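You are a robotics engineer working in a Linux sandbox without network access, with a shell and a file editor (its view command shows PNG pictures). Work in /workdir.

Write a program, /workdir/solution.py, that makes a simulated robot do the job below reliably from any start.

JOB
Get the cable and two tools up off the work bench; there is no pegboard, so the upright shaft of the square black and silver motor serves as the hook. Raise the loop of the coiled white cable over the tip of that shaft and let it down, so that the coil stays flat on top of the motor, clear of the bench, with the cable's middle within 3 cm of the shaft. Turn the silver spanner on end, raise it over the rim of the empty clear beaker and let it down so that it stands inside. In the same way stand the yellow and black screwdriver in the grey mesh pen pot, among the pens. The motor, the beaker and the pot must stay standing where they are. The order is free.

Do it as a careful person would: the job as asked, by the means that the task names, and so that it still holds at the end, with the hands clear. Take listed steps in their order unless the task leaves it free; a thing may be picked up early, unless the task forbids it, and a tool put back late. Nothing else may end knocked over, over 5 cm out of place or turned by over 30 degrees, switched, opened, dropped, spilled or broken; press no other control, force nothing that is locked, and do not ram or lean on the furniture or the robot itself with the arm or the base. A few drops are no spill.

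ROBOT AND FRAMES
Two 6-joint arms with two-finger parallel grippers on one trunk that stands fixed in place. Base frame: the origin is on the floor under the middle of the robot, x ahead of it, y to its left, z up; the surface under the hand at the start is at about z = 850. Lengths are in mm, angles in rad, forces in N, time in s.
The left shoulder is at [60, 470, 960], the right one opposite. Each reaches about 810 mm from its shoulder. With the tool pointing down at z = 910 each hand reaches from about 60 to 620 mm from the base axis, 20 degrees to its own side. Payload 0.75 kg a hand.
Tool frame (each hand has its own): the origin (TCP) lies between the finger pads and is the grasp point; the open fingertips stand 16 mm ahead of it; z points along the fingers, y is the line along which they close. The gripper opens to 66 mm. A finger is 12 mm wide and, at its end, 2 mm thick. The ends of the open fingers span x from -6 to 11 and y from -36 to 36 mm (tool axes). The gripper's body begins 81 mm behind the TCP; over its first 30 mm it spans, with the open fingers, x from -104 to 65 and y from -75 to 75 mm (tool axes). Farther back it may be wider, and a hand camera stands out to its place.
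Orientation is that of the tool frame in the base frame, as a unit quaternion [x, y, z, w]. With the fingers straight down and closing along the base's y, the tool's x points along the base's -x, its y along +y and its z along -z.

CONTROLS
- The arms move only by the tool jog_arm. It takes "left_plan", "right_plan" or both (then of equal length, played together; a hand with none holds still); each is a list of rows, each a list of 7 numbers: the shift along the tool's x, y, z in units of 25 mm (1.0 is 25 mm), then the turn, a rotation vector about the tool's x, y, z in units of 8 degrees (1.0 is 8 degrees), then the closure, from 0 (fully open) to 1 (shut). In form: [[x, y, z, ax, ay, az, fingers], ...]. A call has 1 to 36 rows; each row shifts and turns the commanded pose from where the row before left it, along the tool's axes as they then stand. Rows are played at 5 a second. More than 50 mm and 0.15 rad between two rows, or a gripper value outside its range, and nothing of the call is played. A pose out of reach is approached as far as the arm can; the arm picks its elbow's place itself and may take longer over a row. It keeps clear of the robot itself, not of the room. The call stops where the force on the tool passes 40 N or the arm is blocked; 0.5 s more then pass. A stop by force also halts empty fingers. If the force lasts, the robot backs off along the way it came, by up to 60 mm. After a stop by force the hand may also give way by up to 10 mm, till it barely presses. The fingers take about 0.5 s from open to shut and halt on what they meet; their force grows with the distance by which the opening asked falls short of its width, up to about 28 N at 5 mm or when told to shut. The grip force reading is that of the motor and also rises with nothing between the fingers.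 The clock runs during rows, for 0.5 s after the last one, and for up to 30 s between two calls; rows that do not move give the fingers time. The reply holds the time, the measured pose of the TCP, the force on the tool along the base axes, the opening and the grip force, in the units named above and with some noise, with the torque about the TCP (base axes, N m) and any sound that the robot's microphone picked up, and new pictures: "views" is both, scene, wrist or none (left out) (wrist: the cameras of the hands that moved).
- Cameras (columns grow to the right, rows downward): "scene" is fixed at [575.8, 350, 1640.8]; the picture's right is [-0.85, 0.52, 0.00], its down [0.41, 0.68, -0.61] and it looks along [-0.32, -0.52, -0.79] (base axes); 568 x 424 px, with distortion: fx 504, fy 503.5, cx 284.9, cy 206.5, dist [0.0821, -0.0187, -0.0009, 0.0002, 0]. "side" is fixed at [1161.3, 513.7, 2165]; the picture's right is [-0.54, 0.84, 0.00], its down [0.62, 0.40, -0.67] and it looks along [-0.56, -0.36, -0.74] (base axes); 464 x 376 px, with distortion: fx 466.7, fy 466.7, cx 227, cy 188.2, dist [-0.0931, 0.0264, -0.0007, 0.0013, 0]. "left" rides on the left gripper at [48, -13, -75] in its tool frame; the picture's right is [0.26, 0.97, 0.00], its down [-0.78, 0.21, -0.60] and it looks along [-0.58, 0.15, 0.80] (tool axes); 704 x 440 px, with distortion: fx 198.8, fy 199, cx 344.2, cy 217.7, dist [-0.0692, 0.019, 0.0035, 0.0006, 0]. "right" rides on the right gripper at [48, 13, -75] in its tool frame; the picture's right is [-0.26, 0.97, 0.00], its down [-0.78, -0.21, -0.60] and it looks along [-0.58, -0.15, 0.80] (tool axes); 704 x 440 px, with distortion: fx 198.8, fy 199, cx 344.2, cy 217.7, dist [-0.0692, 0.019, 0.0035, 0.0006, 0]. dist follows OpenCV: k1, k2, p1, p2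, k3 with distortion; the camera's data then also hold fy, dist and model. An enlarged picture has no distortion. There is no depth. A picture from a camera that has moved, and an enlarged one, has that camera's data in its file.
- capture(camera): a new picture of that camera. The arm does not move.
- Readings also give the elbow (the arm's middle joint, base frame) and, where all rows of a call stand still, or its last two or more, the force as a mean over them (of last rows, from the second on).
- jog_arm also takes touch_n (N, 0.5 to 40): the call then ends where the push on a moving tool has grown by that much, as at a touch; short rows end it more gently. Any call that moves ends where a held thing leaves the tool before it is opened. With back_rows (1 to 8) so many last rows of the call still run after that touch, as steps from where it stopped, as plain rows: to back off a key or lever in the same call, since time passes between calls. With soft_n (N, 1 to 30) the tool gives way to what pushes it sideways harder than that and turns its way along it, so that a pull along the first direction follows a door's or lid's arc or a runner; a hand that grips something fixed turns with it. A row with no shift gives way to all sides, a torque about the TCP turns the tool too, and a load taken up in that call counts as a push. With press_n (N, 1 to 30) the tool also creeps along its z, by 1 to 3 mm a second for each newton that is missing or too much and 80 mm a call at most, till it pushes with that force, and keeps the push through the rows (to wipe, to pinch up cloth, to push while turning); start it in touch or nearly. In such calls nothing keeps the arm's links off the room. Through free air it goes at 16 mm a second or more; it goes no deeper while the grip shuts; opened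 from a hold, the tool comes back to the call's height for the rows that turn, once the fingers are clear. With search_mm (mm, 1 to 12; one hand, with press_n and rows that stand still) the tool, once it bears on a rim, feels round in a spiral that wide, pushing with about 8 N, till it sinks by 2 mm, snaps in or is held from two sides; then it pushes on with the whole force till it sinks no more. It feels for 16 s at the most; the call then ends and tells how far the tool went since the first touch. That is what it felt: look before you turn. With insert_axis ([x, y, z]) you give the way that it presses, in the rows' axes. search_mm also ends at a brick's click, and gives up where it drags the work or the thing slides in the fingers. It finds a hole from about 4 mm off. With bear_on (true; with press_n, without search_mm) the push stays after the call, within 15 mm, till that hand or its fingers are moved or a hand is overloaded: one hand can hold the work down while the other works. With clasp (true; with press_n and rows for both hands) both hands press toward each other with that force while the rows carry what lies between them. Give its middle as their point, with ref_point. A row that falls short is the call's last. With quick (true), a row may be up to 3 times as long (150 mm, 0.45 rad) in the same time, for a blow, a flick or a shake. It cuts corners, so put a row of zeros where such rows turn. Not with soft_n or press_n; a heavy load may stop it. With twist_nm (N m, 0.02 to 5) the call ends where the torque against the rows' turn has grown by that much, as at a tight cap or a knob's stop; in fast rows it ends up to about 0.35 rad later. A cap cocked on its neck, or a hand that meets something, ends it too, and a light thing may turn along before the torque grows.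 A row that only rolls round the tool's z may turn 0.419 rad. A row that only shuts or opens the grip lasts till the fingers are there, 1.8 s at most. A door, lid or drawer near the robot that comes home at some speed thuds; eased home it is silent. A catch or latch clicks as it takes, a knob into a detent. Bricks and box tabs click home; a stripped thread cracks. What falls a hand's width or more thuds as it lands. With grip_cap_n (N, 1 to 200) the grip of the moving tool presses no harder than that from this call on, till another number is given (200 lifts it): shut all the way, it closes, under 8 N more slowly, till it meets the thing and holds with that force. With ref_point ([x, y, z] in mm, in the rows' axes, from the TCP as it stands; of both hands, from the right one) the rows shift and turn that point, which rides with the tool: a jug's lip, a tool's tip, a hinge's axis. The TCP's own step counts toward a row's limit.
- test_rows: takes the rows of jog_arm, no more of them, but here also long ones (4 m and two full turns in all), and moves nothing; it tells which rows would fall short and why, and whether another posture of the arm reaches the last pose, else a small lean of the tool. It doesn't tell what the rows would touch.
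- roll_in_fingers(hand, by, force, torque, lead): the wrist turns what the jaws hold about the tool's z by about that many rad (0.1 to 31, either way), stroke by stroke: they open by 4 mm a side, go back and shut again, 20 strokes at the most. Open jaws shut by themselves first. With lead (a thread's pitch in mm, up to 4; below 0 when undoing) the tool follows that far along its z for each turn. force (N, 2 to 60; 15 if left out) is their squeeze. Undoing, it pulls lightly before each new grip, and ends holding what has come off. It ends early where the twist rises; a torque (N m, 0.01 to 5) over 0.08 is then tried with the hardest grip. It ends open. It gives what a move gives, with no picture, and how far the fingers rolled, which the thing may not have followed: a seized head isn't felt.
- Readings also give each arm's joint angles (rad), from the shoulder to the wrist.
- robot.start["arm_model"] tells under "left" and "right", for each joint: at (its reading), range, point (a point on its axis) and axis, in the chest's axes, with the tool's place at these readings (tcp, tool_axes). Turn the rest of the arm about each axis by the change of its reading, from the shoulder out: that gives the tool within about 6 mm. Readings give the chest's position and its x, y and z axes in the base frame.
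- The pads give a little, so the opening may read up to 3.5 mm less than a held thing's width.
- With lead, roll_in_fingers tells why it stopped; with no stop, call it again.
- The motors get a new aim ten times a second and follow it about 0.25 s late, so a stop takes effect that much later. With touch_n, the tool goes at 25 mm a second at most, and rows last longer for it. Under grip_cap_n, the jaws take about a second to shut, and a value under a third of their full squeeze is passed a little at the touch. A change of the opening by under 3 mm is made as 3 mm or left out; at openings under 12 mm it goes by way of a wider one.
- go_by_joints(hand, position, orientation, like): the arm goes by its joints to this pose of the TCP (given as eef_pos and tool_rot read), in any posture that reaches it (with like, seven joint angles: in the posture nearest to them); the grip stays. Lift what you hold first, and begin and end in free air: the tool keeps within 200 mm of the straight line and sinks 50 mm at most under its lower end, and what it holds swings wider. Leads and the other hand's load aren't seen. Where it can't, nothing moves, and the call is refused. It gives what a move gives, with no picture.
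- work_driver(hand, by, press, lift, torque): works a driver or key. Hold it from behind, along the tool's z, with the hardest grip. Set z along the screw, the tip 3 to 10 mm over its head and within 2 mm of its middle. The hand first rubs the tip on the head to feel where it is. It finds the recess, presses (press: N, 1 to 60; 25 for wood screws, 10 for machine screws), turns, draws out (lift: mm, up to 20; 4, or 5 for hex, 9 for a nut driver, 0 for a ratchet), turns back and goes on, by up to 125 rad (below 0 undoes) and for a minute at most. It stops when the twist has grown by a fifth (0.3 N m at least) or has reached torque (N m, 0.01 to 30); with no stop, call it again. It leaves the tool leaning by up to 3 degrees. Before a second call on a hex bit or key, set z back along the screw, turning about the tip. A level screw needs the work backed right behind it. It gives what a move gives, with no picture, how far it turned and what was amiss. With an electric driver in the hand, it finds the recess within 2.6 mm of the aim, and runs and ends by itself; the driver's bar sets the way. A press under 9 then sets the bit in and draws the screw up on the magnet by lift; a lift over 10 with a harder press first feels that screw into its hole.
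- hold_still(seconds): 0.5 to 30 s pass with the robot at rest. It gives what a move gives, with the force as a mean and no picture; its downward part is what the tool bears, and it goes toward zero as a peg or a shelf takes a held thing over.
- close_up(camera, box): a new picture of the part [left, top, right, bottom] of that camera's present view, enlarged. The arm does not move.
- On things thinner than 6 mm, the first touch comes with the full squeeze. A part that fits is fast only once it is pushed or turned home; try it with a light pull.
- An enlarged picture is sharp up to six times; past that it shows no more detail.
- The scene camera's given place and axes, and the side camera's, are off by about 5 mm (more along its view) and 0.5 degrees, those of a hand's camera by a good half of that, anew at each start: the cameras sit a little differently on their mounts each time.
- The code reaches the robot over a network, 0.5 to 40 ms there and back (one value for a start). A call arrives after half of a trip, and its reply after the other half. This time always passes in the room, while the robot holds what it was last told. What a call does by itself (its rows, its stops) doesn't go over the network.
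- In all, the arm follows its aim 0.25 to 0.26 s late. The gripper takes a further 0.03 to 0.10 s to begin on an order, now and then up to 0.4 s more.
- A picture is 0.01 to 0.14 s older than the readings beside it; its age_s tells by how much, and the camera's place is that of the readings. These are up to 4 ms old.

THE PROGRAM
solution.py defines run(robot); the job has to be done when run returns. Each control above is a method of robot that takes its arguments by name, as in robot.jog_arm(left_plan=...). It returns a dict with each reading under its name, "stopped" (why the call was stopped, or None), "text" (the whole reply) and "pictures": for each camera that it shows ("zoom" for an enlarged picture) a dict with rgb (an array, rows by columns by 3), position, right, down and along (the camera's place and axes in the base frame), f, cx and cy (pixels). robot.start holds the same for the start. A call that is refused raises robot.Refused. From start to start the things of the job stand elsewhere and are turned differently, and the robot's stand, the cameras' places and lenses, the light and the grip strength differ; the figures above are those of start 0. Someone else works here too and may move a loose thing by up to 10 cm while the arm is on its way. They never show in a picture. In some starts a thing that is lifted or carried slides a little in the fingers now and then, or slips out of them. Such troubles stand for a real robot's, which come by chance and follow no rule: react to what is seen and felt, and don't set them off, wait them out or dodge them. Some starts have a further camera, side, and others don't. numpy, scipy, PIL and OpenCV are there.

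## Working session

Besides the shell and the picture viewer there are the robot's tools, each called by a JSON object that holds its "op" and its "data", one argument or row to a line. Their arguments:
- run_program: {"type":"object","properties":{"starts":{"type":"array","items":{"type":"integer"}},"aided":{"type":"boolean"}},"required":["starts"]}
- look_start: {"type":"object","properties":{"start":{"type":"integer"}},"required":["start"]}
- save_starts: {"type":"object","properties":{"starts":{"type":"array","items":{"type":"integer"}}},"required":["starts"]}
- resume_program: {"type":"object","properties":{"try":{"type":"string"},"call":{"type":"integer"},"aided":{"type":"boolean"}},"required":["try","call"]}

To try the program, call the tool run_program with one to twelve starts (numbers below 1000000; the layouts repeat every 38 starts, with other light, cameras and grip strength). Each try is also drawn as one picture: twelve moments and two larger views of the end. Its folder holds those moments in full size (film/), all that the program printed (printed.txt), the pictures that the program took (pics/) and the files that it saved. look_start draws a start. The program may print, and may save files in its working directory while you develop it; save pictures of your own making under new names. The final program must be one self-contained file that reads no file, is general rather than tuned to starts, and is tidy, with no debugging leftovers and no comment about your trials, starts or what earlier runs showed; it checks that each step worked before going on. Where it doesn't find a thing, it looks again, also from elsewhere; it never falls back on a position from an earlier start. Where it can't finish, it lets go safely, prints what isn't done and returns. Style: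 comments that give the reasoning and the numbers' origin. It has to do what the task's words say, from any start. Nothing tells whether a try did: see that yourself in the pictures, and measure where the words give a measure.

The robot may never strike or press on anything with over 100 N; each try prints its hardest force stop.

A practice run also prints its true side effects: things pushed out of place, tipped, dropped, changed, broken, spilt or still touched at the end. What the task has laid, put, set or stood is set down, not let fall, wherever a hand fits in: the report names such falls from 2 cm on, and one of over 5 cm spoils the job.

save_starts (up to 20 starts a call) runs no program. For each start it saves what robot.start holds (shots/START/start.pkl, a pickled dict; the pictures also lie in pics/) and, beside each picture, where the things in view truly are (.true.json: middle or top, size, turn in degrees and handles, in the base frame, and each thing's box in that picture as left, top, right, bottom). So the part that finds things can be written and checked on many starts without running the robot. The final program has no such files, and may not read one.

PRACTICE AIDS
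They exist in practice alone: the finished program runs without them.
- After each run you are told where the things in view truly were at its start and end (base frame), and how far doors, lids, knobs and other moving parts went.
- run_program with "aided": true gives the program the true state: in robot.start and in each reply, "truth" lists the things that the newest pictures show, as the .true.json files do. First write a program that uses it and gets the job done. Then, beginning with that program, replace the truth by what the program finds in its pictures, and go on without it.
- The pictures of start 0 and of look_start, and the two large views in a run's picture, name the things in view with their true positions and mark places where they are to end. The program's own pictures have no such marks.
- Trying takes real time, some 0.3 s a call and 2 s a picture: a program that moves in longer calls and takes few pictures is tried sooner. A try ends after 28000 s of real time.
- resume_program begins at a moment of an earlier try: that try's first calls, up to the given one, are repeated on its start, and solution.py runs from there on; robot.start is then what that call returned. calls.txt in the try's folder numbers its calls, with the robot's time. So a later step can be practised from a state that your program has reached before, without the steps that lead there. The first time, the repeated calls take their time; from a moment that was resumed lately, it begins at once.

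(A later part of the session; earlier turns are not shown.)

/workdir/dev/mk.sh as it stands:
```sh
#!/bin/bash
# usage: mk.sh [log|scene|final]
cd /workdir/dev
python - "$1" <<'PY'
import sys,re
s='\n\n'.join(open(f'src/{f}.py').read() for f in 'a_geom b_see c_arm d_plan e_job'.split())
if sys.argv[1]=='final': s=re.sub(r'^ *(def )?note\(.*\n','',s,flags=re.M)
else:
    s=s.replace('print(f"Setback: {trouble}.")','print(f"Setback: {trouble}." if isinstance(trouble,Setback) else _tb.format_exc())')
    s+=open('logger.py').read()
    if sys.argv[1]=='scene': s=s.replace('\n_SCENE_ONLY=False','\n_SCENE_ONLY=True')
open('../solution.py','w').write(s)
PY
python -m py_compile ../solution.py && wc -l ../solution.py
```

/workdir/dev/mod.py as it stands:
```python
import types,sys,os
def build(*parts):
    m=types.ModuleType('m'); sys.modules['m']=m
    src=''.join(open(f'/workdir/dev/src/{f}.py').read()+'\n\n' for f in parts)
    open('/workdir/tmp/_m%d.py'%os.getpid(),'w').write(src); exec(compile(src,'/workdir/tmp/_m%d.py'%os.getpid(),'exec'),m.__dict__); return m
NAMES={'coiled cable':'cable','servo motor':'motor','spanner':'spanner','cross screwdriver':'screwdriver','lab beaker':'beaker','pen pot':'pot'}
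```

{"op": "run_program", "data": {
  "starts": [704,710,711,712,713,714,715,716,717,718],
  "aided": true
}}

```text
start 704: the program ran to its end; ended at 293 s after 169 calls; force stops 0; side effects: none; picture: runs/043_start704/film.png
truly, at the start (base frame, mm): coiled cable middle [248.0, -17.0, 857.0], turned -90.0 degrees; servo motor middle [448.0, -68.0, 897.0], turned -83.0 degrees; spanner middle [287.0, -201.0, 854.0], turned 102.0 degrees; cross screwdriver middle [326.0, 207.0, 865.0], turned 20.0 degrees; pen pot top [387.0, 45.0, 854.0], turned -69.0 degrees; ballpoint pen middle [369.0, 23.0, 924.0], turned -69.0 degrees; ballpoint pen middle [377.0, 71.0, 924.0], turned -69.0 degrees; ballpoint pen middle [415.0, 40.0, 924.0], turned -70.0 degrees; pen pot middle [387.0, 45.0, 899.0], turned -69.0 degrees; lab beaker middle [424.0, -193.0, 897.0], turned -81.0 degrees; turntable switch middle [522.0, -180.0, 905.0], turned to -25.0 degrees (shut -25.0, open 25.0); wooden ball middle [499.0, 149.0, 879.0], turned -90.0 degrees; speed dial middle [528.0, -330.0, 910.0], turned to -50.0 degrees (shut -50.0, open 50.0); blue ball middle [499.0, 225.0, 882.0], turned -90.0 degrees; ball tray middle [537.0, 225.0, 863.0], turned -90.0 degrees; reset button middle [630.0, -65.0, 899.0], slid to -0.0 (shut 0.0, open 4.0)
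truly, at the end (base frame, mm): coiled cable middle [460.0, -76.0, 927.0], turned -27.0 degrees; servo motor middle [448.0, -68.0, 897.0], turned -83.0 degrees; spanner middle [427.0, -213.0, 929.0], turned 103.0 degrees; beaker top [424.0, -195.0, 854.0], turned -82.0 degrees; cross screwdriver middle [398.0, 50.0, 944.0], turned -179.0 degrees; pen pot top [383.0, 47.0, 854.0], turned -71.0 degrees; hex key middle [307.0, -450.0, 853.0], turned -90.0 degrees; touch meter switch middle [533.0, -472.0, 910.0], turned to 25.0 degrees (shut -25.0, open 25.0); zero button middle [529.0, -565.0, 909.0], slid to -0.0 (shut 0.0, open 4.0); ballpoint pen middle [376.0, 74.0, 924.0], turned -70.0 degrees; speed dial middle [528.0, -330.0, 910.0], turned to -50.0 degrees (shut -50.0, open 50.0); ballpoint pen middle [366.0, 25.0, 924.0], turned -70.0 degrees; lab beaker middle [424.0, -193.0, 897.0], turned -82.0 degrees; red ball middle [499.0, 301.0, 884.0], turned -90.0 degrees; ballpoint pen middle [390.0, 25.0, 921.0], turned -68.0 degrees; pen pot middle [383.0, 47.0, 899.0], turned -71.0 degrees
truly, parts that move: turntable switch turns from -25 (shut) to 25 (open) degrees: -25 at the start, -25 to -25 on the way, -25 at the end; speed dial turns from -50 (shut) to 50 (open) degrees: -50 at the start, -50 to -50 on the way, -50 at the end; reset button slides from 0 (shut) to 4 (open) mm: -0 at the start, -0 to -0 on the way, -0 at the end; roll timer switch turns from -25 (shut) to 25 (open) degrees: -25 at the start, -25 to -25 on the way, -25 at the end; touch meter switch turns from -25 (shut) to 25 (open) degrees: 25 at the start, 25 to 25 on the way, 25 at the end; zero button slides from 0 (shut) to 4 (open) mm: -0 at the start, -0 to -0 on the way, -0 at the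 end; turntable platter turns from 0 (shut) to 360 (open) degrees: 0 at the start, 0 to 0 on the way, 0 at the end; grey bench drawer slides from 0 (shut) to 330 (open) mm: 0 at the start, 0 to 0 on the way, 0 at the end
Setback: the cable is no longer under the hand.
The cable is in its place at the motor.
The spanner is in its place at the beaker.
The screwdriver is in its place at the pot.

start 710: the program ran to its end; ended at 279 s after 156 calls; force stops 0; side effects: none; picture: runs/043_start710/film.png
truly, at the start (base frame, mm): coiled cable middle [290.0, -78.0, 857.0], turned -90.0 degrees; servo motor middle [516.0, -38.0, 897.0], turned 85.0 degrees; spanner middle [316.0, -291.0, 854.0], turned -88.0 degrees; beaker top [407.0, -219.0, 854.0], turned -162.0 degrees; cross screwdriver middle [309.0, 114.0, 865.0], turned -108.0 degrees; pen pot top [435.0, 103.0, 854.0], turned -95.0 degrees; lab beaker middle [409.0, -219.0, 897.0], turned -162.0 degrees; ballpoint pen middle [410.0, 91.0, 924.0], turned -94.0 degrees; ballpoint pen middle [437.0, 131.0, 924.0], turned -95.0 degrees; ballpoint pen middle [458.0, 87.0, 924.0], turned -95.0 degrees; pen pot middle [435.0, 103.0, 899.0], turned -95.0 degrees; turntable switch middle [522.0, -280.0, 905.0], turned to -25.0 degrees (shut -25.0, open 25.0); speed dial middle [528.0, -430.0, 910.0], turned to -50.0 degrees (shut -50.0, open 50.0); reset button middle [630.0, -165.0, 899.0], slid to -0.0 (shut 0.0, open 4.0); wooden ball middle [552.0, 92.0, 879.0], turned -90.0 degrees; roll timer switch middle [623.0, -95.0, 900.0], turned to -25.0 degrees (shut -25.0, open 25.0)
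truly, at the end (base frame, mm): coiled cable middle [514.0, -49.0, 927.0], turned -164.0 degrees; servo motor middle [516.0, -38.0, 897.0], turned 85.0 degrees; spanner middle [423.0, -208.0, 929.0], turned -135.0 degrees; cross screwdriver middle [425.0, 84.0, 940.0], turned 57.0 degrees; pen pot top [435.0, 103.0, 854.0], turned -95.0 degrees; lab beaker middle [409.0, -218.0, 897.0], turned -162.0 degrees; jar lid middle [290.0, 580.0, 949.0], turned -90.0 degrees; ballpoint pen middle [437.0, 131.0, 924.0], turned -95.0 degrees; ballpoint pen middle [410.0, 91.0, 924.0], turned -95.0 degrees; bead jar middle [290.0, 580.0, 901.0], turned -90.0 degrees; hex key middle [360.0, -507.0, 853.0], turned -90.0 degrees; pen pot middle [435.0, 103.0, 899.0], turned -95.0 degrees; ballpoint pen middle [458.0, 86.0, 924.0], turned -96.0 degrees; turntable switch middle [522.0, -280.0, 905.0], turned to -25.0 degrees (shut -25.0, open 25.0); bench scale tare button middle [514.0, 345.0, 869.0], slid to -0.0 (shut 0.0, open 2.0); chequered calibration board middle [420.0, 580.0, 913.0], turned -90.0 degrees
truly, parts that move: turntable switch turns from -25 (shut) to 25 (open) degrees: -25 at the start, -25 to -25 on the way, -25 at the end; speed dial turns from -50 (shut) to 50 (open) degrees: -50 at the start, -50 to -50 on the way, -50 at the end; reset button slides from 0 (shut) to 4 (open) mm: -0 at the start, -0 to -0 on the way, -0 at the end; roll timer switch turns from -25 (shut) to 25 (open) degrees: -25 at the start, -25 to -25 on the way, -25 at the end; bench scale tare button slides from 0 (shut) to 2 (open) mm: -0 at the start, -0 to -0 on the way, -0 at the end; grey bench drawer slides from 0 (shut) to 330 (open) mm: 0 at the start, 0 to 0 on the way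, 0 at the end; touch meter switch turns from -25 (shut) to 25 (open) degrees: 25 at the start, 25 to 25 on the way, 25 at the end; turntable platter turns from 0 (shut) to 360 (open) degrees: 0 at the start, 0 to 0 on the way, 0 at the end
Setback: the spanner is not between the fingers.
The cable is in its place at the motor.
The spanner is in its place at the beaker.
The screwdriver is in its place at the pot.

start 711: the program ran to its end; ended at 267 s after 148 calls; force stops 0; side effects: none; picture: runs/043_start711/film.png
truly, at the start (base frame, mm): coiled cable middle [316.0, 29.0, 857.0], turned -90.0 degrees; servo motor middle [558.0, -24.0, 897.0], turned -9.0 degrees; spanner middle [424.0, -209.0, 854.0], turned 96.0 degrees; beaker top [499.0, -316.0, 854.0], turned -85.0 degrees; cross screwdriver middle [395.0, 150.0, 865.0], turned -98.0 degrees; pen pot top [510.0, 170.0, 854.0], turned -37.0 degrees; ballpoint pen middle [487.0, 187.0, 924.0], turned -37.0 degrees; ballpoint pen middle [507.0, 142.0, 924.0], turned -36.0 degrees; pen pot middle [510.0, 170.0, 899.0], turned -37.0 degrees; ballpoint pen middle [536.0, 181.0, 924.0], turned -37.0 degrees; turntable switch middle [572.0, -180.0, 905.0], turned to -25.0 degrees (shut -25.0, open 25.0); lab beaker middle [499.0, -314.0, 897.0], turned -85.0 degrees; speed dial middle [578.0, -330.0, 910.0], turned to -50.0 degrees (shut -50.0, open 50.0); wooden ball middle [631.0, 149.0, 879.0], turned -90.0 degrees
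truly, at the end (base frame, mm): coiled cable middle [557.0, -28.0, 927.0], turned -96.0 degrees; servo motor middle [558.0, -24.0, 897.0], turned -9.0 degrees; spanner middle [512.0, -329.0, 930.0], turned -48.0 degrees; cross screwdriver middle [502.0, 158.0, 944.0], turned 59.0 degrees; pen pot top [511.0, 171.0, 854.0], turned -37.0 degrees; ballpoint pen middle [487.0, 186.0, 924.0], turned -37.0 degrees; lab beaker middle [498.0, -314.0, 897.0], turned -85.0 degrees; hex key middle [439.0, -450.0, 853.0], turned -90.0 degrees; ballpoint pen middle [522.0, 147.0, 923.0], turned -29.0 degrees; ballpoint pen middle [537.0, 179.0, 924.0], turned -37.0 degrees; pen pot middle [511.0, 171.0, 899.0], turned -37.0 degrees; speed dial middle [578.0, -330.0, 910.0], turned to -50.0 degrees (shut -50.0, open 50.0)
truly, parts that move: turntable switch turns from -25 (shut) to 25 (open) degrees: -25 at the start, -25 to -25 on the way, -25 at the end; speed dial turns from -50 (shut) to 50 (open) degrees: -50 at the start, -50 to -50 on the way, -50 at the end; grey bench drawer slides from 0 (shut) to 330 (open) mm: 0 at the start, 0 to 0 on the way, 0 at the end; roll timer switch turns from -25 (shut) to 25 (open) degrees: -25 at the start, -25 to -25 on the way, -25 at the end; reset button slides from 0 (shut) to 4 (open) mm: -0 at the start, -0 to -0 on the way, -0 at the end; turntable platter turns from 0 (shut) to 360 (open) degrees: 0 at the start, 0 to 0 on the way, 0 at the end; touch meter switch turns from -25 (shut) to 25 (open) degrees: 25 at the start, 25 to 25 on the way, 25 at the end; zero button slides from 0 (shut) to 4 (open) mm: -0 at the start, -0 to -0 on the way, -0 at the end
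The cable is in its place at the motor.
The spanner is in its place at the beaker.
The screwdriver is in its place at the pot.

start 712: the program ran to its end; ended at 322 s after 175 calls; force stops 1, the hardest at 40 N; side effects: none; picture: runs/043_start712/film.png
truly, at the start (base frame, mm): coiled cable middle [252.0, -6.0, 857.0], turned -90.0 degrees; servo motor middle [500.0, -141.0, 897.0], turned 152.0 degrees; spanner middle [249.0, -312.0, 854.0], turned 85.0 degrees; beaker top [407.0, -244.0, 854.0], turned 100.0 degrees; cross screwdriver middle [325.0, 178.0, 865.0], turned -17.0 degrees; pen pot top [355.0, -65.0, 854.0], turned 11.0 degrees; ballpoint pen middle [364.0, -39.0, 924.0], turned 11.0 degrees; ballpoint pen middle [327.0, -71.0, 924.0], turned 11.0 degrees; ballpoint pen middle [374.0, -86.0, 924.0], turned 12.0 degrees; pen pot middle [355.0, -65.0, 899.0], turned 11.0 degrees; wooden ball middle [487.0, 99.0, 879.0], turned -90.0 degrees; blue ball middle [487.0, 175.0, 882.0], turned -90.0 degrees; lab beaker middle [407.0, -246.0, 897.0], turned 100.0 degrees; ball tray middle [525.0, 175.0, 863.0], turned -90.0 degrees; red ball middle [487.0, 251.0, 884.0], turned -90.0 degrees; turntable switch middle [522.0, -230.0, 905.0], turned to -25.0 degrees (shut -25.0, open 25.0)
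truly, at the end (base frame, mm): coiled cable middle [490.0, -135.0, 927.0], turned 172.0 degrees; servo motor middle [500.0, -141.0, 897.0], turned 152.0 degrees; spanner middle [424.0, -250.0, 929.0], turned 162.0 degrees; beaker top [407.0, -244.0, 854.0], turned 100.0 degrees; cross screwdriver middle [340.0, -62.0, 944.0], turned -10.0 degrees; pen pot top [355.0, -65.0, 854.0], turned 11.0 degrees; lab beaker middle [407.0, -246.0, 897.0], turned 100.0 degrees; ballpoint pen middle [361.0, -85.0, 921.0], turned 7.0 degrees; ballpoint pen middle [374.0, -85.0, 924.0], turned 12.0 degrees; hex key middle [295.0, -500.0, 853.0], turned -90.0 degrees; ballpoint pen middle [364.0, -39.0, 924.0], turned 11.0 degrees; pen pot middle [355.0, -65.0, 899.0], turned 11.0 degrees; jar lid middle [290.0, 630.0, 949.0], turned -90.0 degrees; red ball middle [487.0, 251.0, 884.0], turned -90.0 degrees; blue ball middle [487.0, 175.0, 882.0], turned -90.0 degrees; turntable switch middle [522.0, -230.0, 905.0], turned to -25.0 degrees (shut -25.0, open 25.0)
truly, parts that move: turntable switch turns from -25 (shut) to 25 (open) degrees: -25 at the start, -25 to -25 on the way, -25 at the end; speed dial turns from -50 (shut) to 50 (open) degrees: -50 at the start, -50 to -50 on the way, -50 at the end; reset button slides from 0 (shut) to 4 (open) mm: -0 at the start, -0 to -0 on the way, -0 at the end; roll timer switch turns from -25 (shut) to 25 (open) degrees: -25 at the start, -25 to -25 on the way, -25 at the end; turntable platter turns from 0 (shut) to 360 (open) degrees: 0 at the start, 0 to 0 on the way, 0 at the end; touch meter switch turns from -25 (shut) to 25 (open) degrees: 25 at the start, 25 to 25 on the way, 25 at the end; zero button slides from 0 (shut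) to 4 (open) mm: -0 at the start, -0 to -0 on the way, -0 at the end; bench scale tare button slides from 0 (shut) to 2 (open) mm: -0 at the start, -0 to -0 on the way, -0 at the end
Setback: the cable is not between the fingers.
Setback: the right arm was stopped in row 5 (right hand): the force on the tool passed its limit at 40 N (the readings are from after the stop); the commanded pose is now the measured one.
The cable is in its place at the motor.
The spanner is in its place at the beaker.
The screwdriver is in its place at the pot.

start 713: the program ran to its end; ended at 258 s after 134 calls; force stops 0; side effects: none; picture: runs/043_start713/film.png
truly, at the start (base frame, mm): coiled cable middle [339.0, 128.0, 857.0], turned -90.0 degrees; servo motor middle [530.0, -89.0, 897.0], turned -131.0 degrees; spanner middle [298.0, -114.0, 854.0], turned 98.0 degrees; beaker top [453.0, -321.0, 854.0], turned -60.0 degrees; cross screwdriver middle [338.0, 332.0, 865.0], turned 7.0 degrees; pen pot top [440.0, 216.0, 854.0], turned -92.0 degrees; ballpoint pen middle [415.0, 203.0, 924.0], turned -92.0 degrees; ballpoint pen middle [441.0, 244.0, 924.0], turned -92.0 degrees; ballpoint pen middle [463.0, 201.0, 924.0], turned -93.0 degrees; pen pot middle [440.0, 216.0, 899.0], turned -92.0 degrees; turntable switch middle [522.0, -230.0, 905.0], turned to -25.0 degrees (shut -25.0, open 25.0); lab beaker middle [452.0, -319.0, 897.0], turned -60.0 degrees; blue ball middle [552.0, 220.0, 882.0], turned -90.0 degrees; wooden ball middle [552.0, 144.0, 879.0], turned -90.0 degrees; red ball middle [552.0, 296.0, 884.0], turned -90.0 degrees; roll timer switch middle [623.0, -45.0, 900.0], turned to -25.0 degrees (shut -25.0, open 25.0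)
truly, at the end (base frame, mm): coiled cable middle [527.0, -94.0, 927.0], turned -112.0 degrees; servo motor middle [530.0, -89.0, 897.0], turned -131.0 degrees; spanner middle [470.0, -330.0, 929.0], turned 157.0 degrees; beaker top [453.0, -321.0, 854.0], turned -60.0 degrees; cross screwdriver middle [435.0, 196.0, 944.0], turned 122.0 degrees; pen pot top [440.0, 216.0, 854.0], turned -92.0 degrees; ballpoint pen middle [415.0, 203.0, 924.0], turned -92.0 degrees; ballpoint pen middle [441.0, 244.0, 924.0], turned -92.0 degrees; lab beaker middle [452.0, -320.0, 897.0], turned -60.0 degrees; ballpoint pen middle [463.0, 201.0, 924.0], turned -93.0 degrees; hex key middle [360.0, -455.0, 853.0], turned -90.0 degrees; pen pot middle [440.0, 216.0, 899.0], turned -92.0 degrees; jar lid middle [290.0, 630.0, 949.0], turned -90.0 degrees; turntable switch middle [522.0, -230.0, 905.0], turned to -25.0 degrees (shut -25.0, open 25.0); speed dial middle [528.0, -380.0, 910.0], turned to -50.0 degrees (shut -50.0, open 50.0); bead jar middle [290.0, 630.0, 901.0], turned -90.0 degrees
truly, parts that move: turntable switch turns from -25 (shut) to 25 (open) degrees: -25 at the start, -25 to -25 on the way, -25 at the end; roll timer switch turns from -25 (shut) to 25 (open) degrees: -25 at the start, -25 to -25 on the way, -25 at the end; reset button slides from 0 (shut) to 4 (open) mm: -0 at the start, -0 to -0 on the way, -0 at the end; speed dial turns from -50 (shut) to 50 (open) degrees: -50 at the start, -50 to -50 on the way, -50 at the end; grey bench drawer slides from 0 (shut) to 330 (open) mm: 0 at the start, 0 to 0 on the way, 0 at the end; bench scale tare button slides from 0 (shut) to 2 (open) mm: -0 at the start, -0 to -0 on the way, -0 at the end;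 turntable platter turns from 0 (shut) to 360 (open) degrees: 0 at the start, 0 to 0 on the way, 0 at the end; touch meter switch turns from -25 (shut) to 25 (open) degrees: 25 at the start, 25 to 25 on the way, 25 at the end
The cable is in its place at the motor.
The spanner is in its place at the beaker.
The screwdriver is in its place at the pot.

start 714: the program ran to its end; ended at 230 s after 128 calls; force stops 0; side effects: none; picture: runs/043_start714/film.png
truly, at the start (base frame, mm): coiled cable middle [470.0, -169.0, 857.0], turned -90.0 degrees; servo motor middle [558.0, -197.0, 897.0], turned -39.0 degrees; spanner middle [350.0, -302.0, 854.0], turned -176.0 degrees; beaker top [407.0, -428.0, 854.0], turned 153.0 degrees; cross screwdriver middle [384.0, 111.0, 865.0], turned -10.0 degrees; pen pot top [423.0, -24.0, 854.0], turned -70.0 degrees; ballpoint pen middle [414.0, 2.0, 924.0], turned -70.0 degrees; ballpoint pen middle [405.0, -46.0, 924.0], turned -70.0 degrees; ballpoint pen middle [450.0, -30.0, 924.0], turned -71.0 degrees; pen pot middle [423.0, -24.0, 899.0], turned -70.0 degrees; blue ball middle [552.0, 51.0, 882.0], turned -90.0 degrees; wooden ball middle [552.0, -25.0, 879.0], turned -90.0 degrees; lab beaker middle [409.0, -429.0, 897.0], turned 153.0 degrees; red ball middle [552.0, 127.0, 884.0], turned -90.0 degrees; turntable switch middle [522.0, -280.0, 905.0], turned to -25.0 degrees (shut -25.0, open 25.0); ball tray middle [590.0, 52.0, 863.0], turned -90.0 degrees
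truly, at the end (base frame, mm): coiled cable middle [553.0, -204.0, 927.0], turned -123.0 degrees; servo motor middle [558.0, -198.0, 897.0], turned -39.0 degrees; spanner middle [420.0, -442.0, 928.0], turned 134.0 degrees; beaker top [407.0, -428.0, 854.0], turned 154.0 degrees; cross screwdriver middle [406.0, -16.0, 943.0], turned 16.0 degrees; pen pot top [423.0, -24.0, 854.0], turned -70.0 degrees; lab beaker middle [408.0, -429.0, 897.0], turned 154.0 degrees; ballpoint pen middle [405.0, -46.0, 924.0], turned -70.0 degrees; turntable switch middle [522.0, -280.0, 905.0], turned to -25.0 degrees (shut -25.0, open 25.0); speed dial middle [528.0, -430.0, 910.0], turned to -50.0 degrees (shut -50.0, open 50.0); ballpoint pen middle [414.0, 2.0, 924.0], turned -70.0 degrees; pen pot middle [423.0, -24.0, 899.0], turned -70.0 degrees; ballpoint pen middle [443.0, -9.0, 921.0], turned -74.0 degrees
truly, parts that move: turntable switch turns from -25 (shut) to 25 (open) degrees: -25 at the start, -25 to -25 on the way, -25 at the end; speed dial turns from -50 (shut) to 50 (open) degrees: -50 at the start, -50 to -50 on the way, -50 at the end; reset button slides from 0 (shut) to 4 (open) mm: -0 at the start, -0 to -0 on the way, -0 at the end; roll timer switch turns from -25 (shut) to 25 (open) degrees: -25 at the start, -25 to -25 on the way, -25 at the end; turntable platter turns from 0 (shut) to 360 (open) degrees: 0 at the start, 0 to 0 on the way, 0 at the end; touch meter switch turns from -25 (shut) to 25 (open) degrees: 25 at the start, 25 to 25 on the way, 25 at the end; zero button slides from 0 (shut) to 4 (open) mm: -0 at the start, -0 to -0 on the way, -0 at the end; touch meter cup slides from -1 (shut) to 6 (open) mm: 0 at the start, 0 to 0 on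 the way, 0 at the end
The cable is in its place at the motor.
The spanner is in its place at the beaker.
The screwdriver is in its place at the pot.

start 715: the program ran to its end; ended at 270 s after 157 calls; force stops 0; side effects: none; picture: runs/043_start715/film.png
truly, at the start (base frame, mm): coiled cable middle [468.0, -77.0, 857.0], turned -90.0 degrees; servo motor middle [571.0, -23.0, 897.0], turned 131.0 degrees; spanner middle [376.0, -242.0, 854.0], turned 69.0 degrees; beaker top [504.0, -290.0, 854.0], turned 34.0 degrees; cross screwdriver middle [364.0, 247.0, 865.0], turned 136.0 degrees; pen pot top [370.0, 99.0, 854.0], turned 70.0 degrees; ballpoint pen middle [352.0, 121.0, 924.0], turned 69.0 degrees; ballpoint pen middle [360.0, 73.0, 924.0], turned 70.0 degrees; ballpoint pen middle [398.0, 104.0, 924.0], turned 70.0 degrees; pen pot middle [370.0, 99.0, 899.0], turned 70.0 degrees; wooden ball middle [565.0, 99.0, 879.0], turned -90.0 degrees; blue ball middle [565.0, 175.0, 882.0], turned -90.0 degrees; lab beaker middle [503.0, -291.0, 897.0], turned 34.0 degrees; turntable switch middle [572.0, -230.0, 905.0], turned to -25.0 degrees (shut -25.0, open 25.0); red ball middle [565.0, 251.0, 884.0], turned -90.0 degrees; ball tray middle [603.0, 175.0, 863.0], turned -90.0 degrees
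truly, at the end (base frame, mm): coiled cable middle [562.0, -28.0, 927.0], turned -120.0 degrees; servo motor middle [571.0, -23.0, 897.0], turned 131.0 degrees; spanner middle [516.0, -304.0, 929.0], turned 134.0 degrees; beaker top [504.0, -290.0, 854.0], turned 34.0 degrees; cross screwdriver middle [373.0, 81.0, 942.0], turned 97.0 degrees; pen pot top [370.0, 99.0, 854.0], turned 70.0 degrees; ballpoint pen middle [352.0, 121.0, 924.0], turned 69.0 degrees; ballpoint pen middle [360.0, 73.0, 924.0], turned 70.0 degrees; ballpoint pen middle [398.0, 104.0, 924.0], turned 70.0 degrees; pen pot middle [370.0, 99.0, 899.0], turned 70.0 degrees; hex key middle [373.0, -500.0, 853.0], turned -90.0 degrees; lab beaker middle [503.0, -291.0, 897.0], turned 34.0 degrees; jar lid middle [340.0, 630.0, 949.0], turned -90.0 degrees; bead jar middle [340.0, 630.0, 901.0], turned -90.0 degrees; turntable switch middle [572.0, -230.0, 905.0], turned to -25.0 degrees (shut -25.0, open 25.0); red ball middle [565.0, 251.0, 884.0], turned -90.0 degrees
truly, parts that move: turntable switch turns from -25 (shut) to 25 (open) degrees: -25 at the start, -25 to -25 on the way, -25 at the end; speed dial turns from -50 (shut) to 50 (open) degrees: -50 at the start, -50 to -50 on the way, -50 at the end; reset button slides from 0 (shut) to 4 (open) mm: -0 at the start, -0 to -0 on the way, -0 at the end; roll timer switch turns from -25 (shut) to 25 (open) degrees: -25 at the start, -25 to -25 on the way, -25 at the end; turntable platter turns from 0 (shut) to 360 (open) degrees: 0 at the start, 0 to 0 on the way, 0 at the end; touch meter switch turns from -25 (shut) to 25 (open) degrees: 25 at the start, 25 to 25 on the way, 25 at the end; zero button slides from 0 (shut) to 4 (open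) mm: -0 at the start, -0 to -0 on the way, -0 at the end; bench scale tare button slides from 0 (shut) to 2 (open) mm: -0 at the start, -0 to -0 on the way, -0 at the end
Setback: the left arm was stopped in row 10 (left hand): the held thing left the tool; the commanded pose is now the measured one.
The cable is in its place at the motor.
The spanner is in its place at the beaker.
The screwdriver is in its place at the pot.

start 716: the program ran to its end; ended at 238 s after 132 calls; force stops 0; side effects: none; picture: runs/043_start716/film.png
truly, at the start (base frame, mm): coiled cable middle [293.0, -15.0, 857.0], turned -90.0 degrees; servo motor middle [402.0, -121.0, 897.0], turned 36.0 degrees; spanner middle [307.0, -223.0, 854.0], turned 97.0 degrees; beaker top [398.0, -278.0, 854.0], turned -82.0 degrees; cross screwdriver middle [304.0, 196.0, 865.0], turned 176.0 degrees; pen pot top [417.0, 9.0, 854.0], turned 2.0 degrees; lab beaker middle [398.0, -276.0, 897.0], turned -82.0 degrees; ballpoint pen middle [389.0, 8.0, 924.0], turned 2.0 degrees; ballpoint pen middle [430.0, 34.0, 924.0], turned 2.0 degrees; ballpoint pen middle [432.0, -15.0, 924.0], turned 3.0 degrees; pen pot middle [417.0, 9.0, 899.0], turned 2.0 degrees; turntable switch middle [522.0, -230.0, 905.0], turned to -25.0 degrees (shut -25.0, open 25.0); speed dial middle [528.0, -380.0, 910.0], turned to -50.0 degrees (shut -50.0, open 50.0); wooden ball middle [512.0, 99.0, 879.0], turned -90.0 degrees; blue ball middle [512.0, 175.0, 882.0], turned -90.0 degrees; red ball middle [512.0, 251.0, 884.0], turned -90.0 degrees
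truly, at the end (base frame, mm): coiled cable middle [400.0, -128.0, 927.0], turned -101.0 degrees; servo motor middle [402.0, -121.0, 897.0], turned 36.0 degrees; spanner middle [413.0, -290.0, 930.0], turned -43.0 degrees; beaker top [398.0, -278.0, 854.0], turned -82.0 degrees; cross screwdriver middle [407.0, 25.0, 943.0], turned -95.0 degrees; pen pot top [417.0, 9.0, 854.0], turned 2.0 degrees; lab beaker middle [397.0, -276.0, 897.0], turned -82.0 degrees; hex key middle [320.0, -500.0, 853.0], turned -90.0 degrees; red ball middle [512.0, 251.0, 884.0], turned -90.0 degrees; turntable switch middle [522.0, -230.0, 905.0], turned to -25.0 degrees (shut -25.0, open 25.0); ballpoint pen middle [389.0, 7.0, 924.0], turned 2.0 degrees; speed dial middle [528.0, -380.0, 910.0], turned to -50.0 degrees (shut -50.0, open 50.0); ballpoint pen middle [430.0, 33.0, 924.0], turned 2.0 degrees; bench scale tare button middle [514.0, 395.0, 869.0], slid to -0.0 (shut 0.0, open 2.0); blue ball middle [512.0, 175.0, 882.0], turned -90.0 degrees; ballpoint pen middle [432.0, -15.0, 924.0], turned 3.0 degrees
truly, parts that move: turntable switch turns from -25 (shut) to 25 (open) degrees: -25 at the start, -25 to -25 on the way, -25 at the end; speed dial turns from -50 (shut) to 50 (open) degrees: -50 at the start, -50 to -50 on the way, -50 at the end; reset button slides from 0 (shut) to 4 (open) mm: -0 at the start, -0 to -0 on the way, -0 at the end; roll timer switch turns from -25 (shut) to 25 (open) degrees: -25 at the start, -25 to -25 on the way, -25 at the end; bench scale tare button slides from 0 (shut) to 2 (open) mm: -0 at the start, -0 to -0 on the way, -0 at the end; grey bench drawer slides from 0 (shut) to 330 (open) mm: 0 at the start, 0 to 0 on the way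, 0 at the end; touch meter switch turns from -25 (shut) to 25 (open) degrees: 25 at the start, 25 to 25 on the way, 25 at the end; turntable platter turns from 0 (shut) to 360 (open) degrees: 0 at the start, 0 to 0 on the way, 0 at the end
The cable is in its place at the motor.
The spanner is in its place at the beaker.
The screwdriver is in its place at the pot.

start 717: the program ran to its end; ended at 250 s after 138 calls; force stops 0; side effects: none; picture: runs/043_start717/film.png
truly, at the start (base frame, mm): coiled cable middle [401.0, 43.0, 857.0], turned -90.0 degrees; servo motor middle [453.0, -123.0, 897.0], turned -176.0 degrees; spanner middle [276.0, -332.0, 854.0], turned -87.0 degrees; beaker top [386.0, -296.0, 854.0], turned 32.0 degrees; cross screwdriver middle [257.0, 189.0, 865.0], turned 89.0 degrees; pen pot top [382.0, 161.0, 854.0], turned 178.0 degrees; ballpoint pen middle [367.0, 137.0, 924.0], turned 178.0 degrees; ballpoint pen middle [368.0, 186.0, 924.0], turned 179.0 degrees; ballpoint pen middle [410.0, 160.0, 924.0], turned 178.0 degrees; lab beaker middle [384.0, -297.0, 897.0], turned 32.0 degrees; pen pot middle [382.0, 161.0, 899.0], turned 178.0 degrees; turntable switch middle [522.0, -230.0, 905.0], turned to -25.0 degrees (shut -25.0, open 25.0); wooden ball middle [505.0, 99.0, 879.0], turned -90.0 degrees; blue ball middle [505.0, 175.0, 882.0], turned -90.0 degrees; speed dial middle [528.0, -380.0, 910.0], turned to -50.0 degrees (shut -50.0, open 50.0); red ball middle [505.0, 251.0, 884.0], turned -90.0 degrees
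truly, at the end (base frame, mm): coiled cable middle [445.0, -123.0, 927.0], turned -148.0 degrees; servo motor middle [453.0, -123.0, 897.0], turned -175.0 degrees; spanner middle [397.0, -311.0, 929.0], turned 123.0 degrees; beaker top [386.0, -295.0, 854.0], turned 32.0 degrees; cross screwdriver middle [381.0, 140.0, 941.0], turned 71.0 degrees; pen pot top [382.0, 161.0, 854.0], turned 178.0 degrees; ballpoint pen middle [368.0, 185.0, 924.0], turned 179.0 degrees; lab beaker middle [385.0, -296.0, 897.0], turned 32.0 degrees; ballpoint pen middle [369.0, 142.0, 921.0], turned 98.0 degrees; ballpoint pen middle [410.0, 160.0, 924.0], turned 178.0 degrees; pen pot middle [382.0, 161.0, 899.0], turned 178.0 degrees; hex key middle [313.0, -500.0, 853.0], turned -90.0 degrees; jar lid middle [290.0, 630.0, 949.0], turned -90.0 degrees; red ball middle [505.0, 251.0, 884.0], turned -90.0 degrees; speed dial middle [528.0, -380.0, 910.0], turned to -50.0 degrees (shut -50.0, open 50.0); turntable switch middle [522.0, -230.0, 905.0], turned to -25.0 degrees (shut -25.0, open 25.0)
truly, parts that move: turntable switch turns from -25 (shut) to 25 (open) degrees: -25 at the start, -25 to -25 on the way, -25 at the end; speed dial turns from -50 (shut) to 50 (open) degrees: -50 at the start, -50 to -50 on the way, -50 at the end; reset button slides from 0 (shut) to 4 (open) mm: -0 at the start, -0 to -0 on the way, -0 at the end; roll timer switch turns from -25 (shut) to 25 (open) degrees: -25 at the start, -25 to -25 on the way, -25 at the end; touch meter switch turns from -25 (shut) to 25 (open) degrees: 25 at the start, 25 to 25 on the way, 25 at the end; turntable platter turns from 0 (shut) to 360 (open) degrees: 0 at the start, 0 to 0 on the way, 0 at the end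; grey bench drawer slides from 0 (shut) to 330 (open) mm: 0 at the start, 0 to 0 on the way, 0 at the end
The cable is in its place at the motor.
The spanner is in its place at the beaker.
The screwdriver is in its place at the pot.

start 718: the program ran to its end; ended at 261 s after 140 calls; force stops 0; side effects: none; picture: runs/043_start718/film.png
truly, at the start (base frame, mm): coiled cable middle [271.0, -85.0, 857.0], turned -90.0 degrees; servo motor middle [384.0, -88.0, 897.0], turned -176.0 degrees; spanner middle [344.0, -265.0, 854.0], turned -114.0 degrees; beaker top [386.0, -448.0, 854.0], turned 115.0 degrees; cross screwdriver middle [275.0, 178.0, 865.0], turned -78.0 degrees; pen pot top [483.0, -65.0, 854.0], turned 104.0 degrees; ballpoint pen middle [456.0, -57.0, 924.0], turned 103.0 degrees; ballpoint pen middle [503.0, -46.0, 924.0], turned 104.0 degrees; ballpoint pen middle [490.0, -93.0, 924.0], turned 104.0 degrees; pen pot middle [483.0, -65.0, 899.0], turned 104.0 degrees; wooden ball middle [482.0, 49.0, 879.0], turned -90.0 degrees; blue ball middle [482.0, 125.0, 882.0], turned -90.0 degrees; red ball middle [482.0, 201.0, 884.0], turned -90.0 degrees; ball tray middle [520.0, 125.0, 863.0], turned -90.0 degrees; lab beaker middle [387.0, -450.0, 897.0], turned 115.0 degrees; steel ball middle [558.0, 125.0, 874.0], turned -90.0 degrees
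truly, at the end (base frame, mm): coiled cable middle [369.0, -85.0, 927.0], turned -168.0 degrees; servo motor middle [384.0, -88.0, 897.0], turned -176.0 degrees; spanner middle [388.0, -467.0, 928.0], turned 97.0 degrees; beaker top [386.0, -448.0, 854.0], turned 115.0 degrees; cross screwdriver middle [485.0, -51.0, 944.0], turned -122.0 degrees; pen pot top [482.0, -67.0, 854.0], turned 103.0 degrees; lab beaker middle [387.0, -449.0, 897.0], turned 115.0 degrees; jar lid middle [290.0, 580.0, 949.0], turned -90.0 degrees; bead jar middle [290.0, 580.0, 901.0], turned -90.0 degrees; red ball middle [482.0, 201.0, 884.0], turned -90.0 degrees; hex key middle [290.0, -550.0, 853.0], turned -90.0 degrees; turntable switch middle [522.0, -280.0, 905.0], turned to -25.0 degrees (shut -25.0, open 25.0); ballpoint pen middle [455.0, -58.0, 924.0], turned 103.0 degrees; ballpoint pen middle [489.0, -94.0, 924.0], turned 103.0 degrees; bench scale tare button middle [514.0, 345.0, 869.0], slid to -0.0 (shut 0.0, open 2.0); blue ball middle [482.0, 125.0, 882.0], turned -90.0 degrees
truly, parts that move: turntable switch turns from -25 (shut) to 25 (open) degrees: -25 at the start, -25 to -25 on the way, -25 at the end; speed dial turns from -50 (shut) to 50 (open) degrees: -50 at the start, -50 to -50 on the way, -50 at the end; bench scale tare button slides from 0 (shut) to 2 (open) mm: -0 at the start, -0 to -0 on the way, -0 at the end; roll timer switch turns from -25 (shut) to 25 (open) degrees: -25 at the start, -25 to -25 on the way, -25 at the end; reset button slides from 0 (shut) to 4 (open) mm: -0 at the start, -0 to -0 on the way, -0 at the end; touch meter switch turns from -25 (shut) to 25 (open) degrees: 25 at the start, 25 to 25 on the way, 25 at the end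; zero button slides from 0 (shut) to 4 (open) mm: -0 at the start, -0 to -0 on the way, -0 at the end; touch meter cup slides from -1 (shut) to 6 (open) mm: 0 at the start, 0 to 0 on the way, 0 at the end
The cable is in its place at the motor.
The spanner is in its place at the beaker.
The screwdriver is in its place at the pot.
```

```bash
cd /workdir/dev; python lg.py 043_start712 0 200 | cut -c1-200 | grep -B14 -A6 "passed its limit" | head -40; ./mk.sh final; cp ../solution.py final_v2.py; cp -r src src_v43; awk 'length>120' ../solution.py; grep -n -i -E "note\(|truth|open\(|pickle|_tb|start [0-9]|trial|\btry [0-9]|debug|TODO" ../solution.py; python -m pyflakes ../solution.py 2>&1 | head
```

```text
31 t77 r 5  d101 c0.48 [300.2 107.3 967.4] w 34.1 F [-15.4 -29.2  -7.2] 
32 t79 r 5  d50 c0.48 [301.7 106.  909.7] w 34.1 F [10.5 17.4  4.3] 
33 capture right
     # hover cable 0.58 0.78 <266 95 856 az-88 el0> <260 96 856 az-83 el0> P <298 98 910 az-78 el-23> 0.58  TRUE [268  79 857] -85
34 t80 r 2  d24 c0.48 [295.2 108.6 895.5] w 34.1 F [ 5.7 10.5  5.9] 
35 t81 r 1  d8 c0.48 [294.5 108.5 892.4] w 34.1 F [3.2 5.3 6.1] 
36 t84 r 16 P d0 c0.48 [294.9 110.  866.3] w 34.4 F [ 0.  -3.8  8. ] 
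37 t86 r 6 P d0 c0.48 [294.9 110.  866.3] w 34.1 F [1.3 0.6 9.3] 
     # down cable -1.16 <296 100 867 az-73 el-24> <297 102 866 az-72 el-24>  TRUE [268  79 857] -85
38 capture right
     # hover cable 0.57 0.72 <266 95 856 az-83 el0> <270 95 856 az-92 el0> P <297 102 867 az-72 el-24> 0.57  TRUE [268  79 857] -85
39 t89 r 6 P d0 c1.00 [294.4 110.6 866.2] w 11.5 F [ -7.5 -14.9   4.7] 
     # shut cable 11.50 <293 103 867 az-73 el-25>  TRUE [270  78 857] -82
40 t91 r 9  d100 c1.00 [292.8 107.7 939.9] w 11.5 F [ -7.4 -15.1  -8.2] 
41 t93 r 36  d366 c1.00 [296.6 106.  946.8] w 11.5 F [-10.2 -20.   -4.6] stopped in row 5 (right hand): the force on the tool passed its limit 
     # print Setback: the right arm was stopped in row 5 (right hand): the force on the tool passed its limit at 40 N (the readings are from after the stop); the commanded pose is now the measured one
42 t95 r 4  d41 c1.00 [294.1 110.6 902.3] w 11.5 F [ 8.2 14.7  3.9] 
43 t98 r 16 P d0 c1.00 [294.8 113.  867. ] w 11.5 F [3.  5.1 8.9] 
44 t100 r 6 P d0 c1.00 [294.8 113.  866.5] w 11.5 F [2.  3.2 8.2] 
45 t101 r 3  d15 c0.48 [294.6 109.4 866.3] w 33.8 F [ -6.6 -15.   -1.5] 
46 t104 r 9  d103 c0.48 [292.1 109.9 958.2] w 33.5 F [ -7.9 -13.   -8.1] 
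47 t109 r 22  d433 c0.48 [ 200.6 -300.  1144.8] w 33.5 F [ 7.2 10.2  9. ] 
1748 ../solution.py
python3.13: No module named pyflakes
```

```bash
cd /workdir/dev; sed -n 1,236p ../solution.py
```

```text
"""Lay the coiled cable over the motor's shaft, stand the spanner in the beaker and the screwdriver in the pen pot.

The cameras give no depth, but each thing has a known shape and rests on the bench, so it is found by sliding a model
of that shape over the pictures. The fixed cameras are off by about 5 mm and the arms' readings by some millimetres and
degrees, which is more than a grip allows. So every fine move is made relative to what is seen or felt:
  - the fingers are aimed by the hand's own camera,
  - a carried thing is aimed by finding it and its target in the same picture,
  - heights come from touch: the hand creeps down with a light push until it rests.
Each step is checked. One that fails raises Setback; what is held is then put back and the thing is tried afresh.

Lengths are in mm and angles in rad, in the base frame unless said otherwise.
"""
import itertools
from dataclasses import dataclass

import cv2
import numpy as np
from scipy.spatial import ConvexHull
from scipy.spatial.transform import Rotation

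# ----------------------------------------------------------------------------------------------------------------------
# Geometry of the things and of the robot
# ----------------------------------------------------------------------------------------------------------------------

BENCH = 850.0  # height of the bench top, as the task gives it
UP = np.array([0.0, 0.0, 1.0])

# Measured sizes of the things. A lying thing has its origin in its middle (the cable: in the middle of its coil) and
# its x toward the cable's plugs, the spanner's ring or the screwdriver's tip. A standing thing has it under its axis.
RING_R, RING_TUBE = 30.0, 5.5  # radius of the coil, and half the thickness of its windings
RING_TO_MIDDLE = 21.5  # the plugs stick out on one side, which puts the cable's middle this far from the coil's
MOTOR_H, SHAFT_H = 70.0, 94.0  # top of the motor's body and tip of its shaft, above the bench
RIM_H, FLOOR = 96.0, 4.0  # rim and inner floor of the beaker and of the pot, which agree within 2 mm
LENGTH = {"spanner": 172.0, "screwdriver": 204.0}
REST = {"cable": 6.0, "spanner": 4.0, "screwdriver": 15.0}  # height of the origin above what the thing lies on
TARGET = {"cable": "motor", "spanner": "beaker", "screwdriver": "pot"}


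def unit(v):
    return v / np.linalg.norm(v, axis=-1, keepdims=True)


def level(angle):
    """The level unit vector with this bearing."""
    return np.array([np.cos(angle), np.sin(angle), 0.0])


def bearing(v):
    return np.arctan2(v[1], v[0])


def rot_y(a):
    c, s = np.cos(a), np.sin(a)
    return np.array([[c, 0, s], [0, 1, 0], [-s, 0, c]])


def rot_z(a):
    c, s = np.cos(a), np.sin(a)
    return np.array([[c, -s, 0], [s, c, 0], [0, 0, 1]])


def turn(vector):
    return Rotation.from_rotvec(vector).as_matrix()


def turn_between(a, b):
    """The rotation vector that takes orientation a to b."""
    return Rotation.from_matrix(b @ a.T).as_rotvec()


def flat_distance(a, b):
    return np.linalg.norm((a - b)[:2])


@dataclass
class Pose:
    """A place p and an orientation R. In a @ b, b is given in the frame of a."""
    p: np.ndarray
    R: np.ndarray

    def __matmul__(self, other):
        return Pose(self.p + self.R @ other.p, self.R @ other.R)

    def inverse(self):
        return Pose(-self.R.T @ self.p, self.R.T)

    def apply(self, points):
        return self.p + np.asarray(points, float) @ self.R.T

    def shifted(self, by):
        return Pose(self.p + by, self.R)

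    def toward(self, other, t):
        return Pose(self.p + t * (other.p - self.p), turn(t * turn_between(self.R, other.R)) @ self.R)


def stride(a, b):
    """Length of a move. A radian counts as 240 mm, so that a 35 mm row stays under jog_arm's limit of 0.15 rad."""
    return max(np.linalg.norm(b.p - a.p), 240 * np.linalg.norm(turn_between(a.R, b.R))) + 1e-6


def long_end(name, held):
    """Which end of a tool (+1 or -1 along its x) goes down. `held` is the tool's pose in the hand's frame.

    The screwdriver goes in tip first; the spanner with the end that is farther from the fingers.
    """
    return 1 if name == "screwdriver" or held.R[:, 0] @ held.p > 0 else -1


def tool_ends(name, held):
    """The end that goes down and the one that stays up, in the tool's own frame."""
    return np.outer((1, -1), (long_end(name, held) * LENGTH[name] / 2, 0, 0))


def pivoted(name, held, droop, swing=0.0):
    """`held` after the tool's long end has sunk by `droop` and swung aside by `swing` between the pads.

    The fingertips, 16 mm ahead of the TCP, stand on the bench at the grip, so the hinge is REST short of them.
    """
    hinge = np.array([0, 0, 16 - REST[name]])
    R = rot_z(swing) @ rot_y(-np.sign(long_end(name, held) * held.R[0, 0]) * droop)
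    return Pose(hinge - R @ hinge, R) @ held


def pen_rods():
    """The three pens, fanned out against the pot's rim. A pen swings at a touch, so its 5 mm radius is padded."""
    return [(15.5 * level(a) + FLOOR * UP, 41 * level(a) + 144 * UP, 14) for a in np.radians([0, 120, 240])]


# What the arms must keep clear of, as cylinders (one end, other end, radius) round the measured shapes.
# A tool that stands in its pot may lean any way, so all the room that it could take up is kept free.
BODY = {
    "cable": [((0, 0, -6), (0, 0, 8), 35), ((35, 12, 0), (88, 12, 0), 7), ((35, -12, 0), (88, -12, 0), 7)],
    "spanner": [((-87, 0, 0), (87, 0, 0), 6), ((-73, 0, -3), (-73, 0, 4), 15), ((77, 0, -3), (77, 0, 5), 11)],
    "screwdriver": [((-102, 0, 0), (6, 0, 0), 17), ((6, 0, 0), (102, 0, 0), 3)],
    "motor": [((0, 0, 0), (0, 0, MOTOR_H), 38), ((0, 0, 0), (0, 0, SHAFT_H), 4)],
    "beaker": [((0, 0, 0), (0, 0, 95), 38)],
    "pot": [((0, 0, 0), (0, 0, 98), 41)] + pen_rods(),
    "stood tool": [((0, 0, 95), (0, 0, 195), 70)],
}


def rods(name, pose):
    return [(pose.apply(a), pose.apply(b), r) for a, b, r in BODY[name]]


def rod_distance(points, rod):
    """Distance of each point from a cylinder, below zero inside it."""
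    a, b, radius = rod
    length = np.linalg.norm(b - a)
    offset = points - (a + b) / 2
    along = offset @ ((b - a) / length)
    radial = np.sqrt(np.maximum((offset ** 2).sum(-1) - along ** 2, 0)) - radius
    axial = np.abs(along) - length / 2
    return np.hypot(np.maximum(radial, 0), np.maximum(axial, 0)) + np.minimum(np.maximum(radial, axial), 0)


def carried_balls(name):
    """A carried thing as balls (x, y, z, radius) in its own frame. The cable's last four are its plugs."""
    if name == "cable":
        ring = [(*RING_R * level(a), RING_TUBE) for a in np.arange(12) * np.pi / 6]
        return np.array(ring + [(x, y, 0, 6) for x in (58, 80) for y in (-13, 13)])
    half = LENGTH[name] / 2
    return np.array([(x, 0, 0, (17 if x < 11 else 3) if name == "screwdriver" else 10)
                     for x in np.linspace(-half + 10, half - 4, 12)])


# Link lengths and joint ranges from the robot's arm_model. The elbow is offset, which kinks the upper arm. The ranges
# are drawn in a little, and at the elbow and the wrist's bend further, to stay away from the singular straight poses.
UPPER_ARM, FOREARM, HAND, KINK = 305.9, 300.0, 199.7, 0.1974
JOINT_LOW = np.array([-3.05, -1.81, 0.55, -3.05, 0.2, -3.05])
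JOINT_HIGH = np.array([3.05, 1.22, 2.75, 3.05, 2.19, 3.05])


def forward(shoulder, q):
    """The pose of the TCP and the place of the elbow at these six joint angles."""
    heading = rot_z(q[0])
    elbow = shoulder + UPPER_ARM * (heading @ rot_y(q[1] + KINK))[:, 2]
    forearm = heading @ rot_y(q[1] + q[2])
    R = forearm @ rot_z(q[3]) @ rot_y(q[4]) @ rot_z(q[5])
    return Pose(elbow + FOREARM * forearm[:, 2] + HAND * R[:, 2], R), elbow


def inverse(shoulder, pose):
    """The joint angles for a pose of the TCP, elbow up. The three wrist axes meet in a point, so it is closed form."""
    w = pose.p - HAND * pose.R[:, 2] - shoulder
    bend = np.arccos(np.clip((w @ w - UPPER_ARM ** 2 - FOREARM ** 2) / (2 * UPPER_ARM * FOREARM), -1, 1))
    lift = (np.arctan2(np.hypot(w[0], w[1]), w[2]) - KINK
            - np.arctan2(FOREARM * np.sin(bend), UPPER_ARM + FOREARM * np.cos(bend)))
    M = (rot_z(bearing(w)) @ rot_y(lift + bend + KINK)).T @ pose.R
    return np.array([bearing(w), lift, bend + KINK, np.arctan2(M[1, 2], M[0, 2]),
                     np.arccos(np.clip(M[2, 2], -1, 1)), np.arctan2(M[2, 1], -M[2, 0])])


def joint_room(q):
    """How far the tightest joint is from the end of its range; below zero if the pose is out of reach."""
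    return min((q - JOINT_LOW).min(), (JOINT_HIGH - q).min())


def pointing(heading, lean=0.0, flipped=False):
    """Orientation with the fingers down, leaning toward `heading` and closing across it."""
    return rot_z(heading) @ rot_y(np.pi - lean) @ rot_z(np.pi * flipped)


def hand_blocks(side, opening):
    """The hand as blocks of eight corners in the tool frame, from the task's figures and the hand's outline.

    In order: two blocks for each finger, the rail that they run on, the camera, the long side of the body, the wrist.
    A block spans two rectangles, each given as (least x, greatest x, least y, greatest y, z).
    """
    def block(*ends):
        return np.array([[x, y, end[4]] for end in ends for x in end[:2] for y in end[2:4]], float)

    blocks = []
    for sign in (1, -1):
        tip, root = sign * (opening / 2 + np.array([[0, 2], [0, 21]]))
        blocks += [block((-5, 7, *tip, 16), (-29, 31, *root, -50)),
                   block((-29, 31, *root, -50), (-24, 26, *root, -81))]
    y = 13 if side == "right" else -13
    return blocks + [block((-27, 27, -75, 75, -81), (-27, 27, -75, 75, -106)),
                     block((46, 65, y - 9, y + 9, -73), (27, 65, y - 9, y + 9, -95)),
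                     block((-104, -60, -22, 22, -88), (-104, -25, -22, 22, -132)),
                     block((-25, 25, -30, 30, -106), (-25, 25, -30, 30, -220))]


def fill(block, spacing=16):
    """Points throughout a block, so close together that not even a pen's padded rod passes between them."""
    corners = block.reshape(2, 2, 2, 3)
    weights = []
    for direction in range(3):
        edge = np.linalg.norm(np.diff(corners, axis=direction), axis=-1).max()
        t = np.linspace(0, 1, int(edge / spacing) + 2)
        weights.append(np.stack([1 - t, t], 1))
    return np.einsum("ai,bj,ck,ijkx->abcx", *weights, corners).reshape(-1, 3)
```

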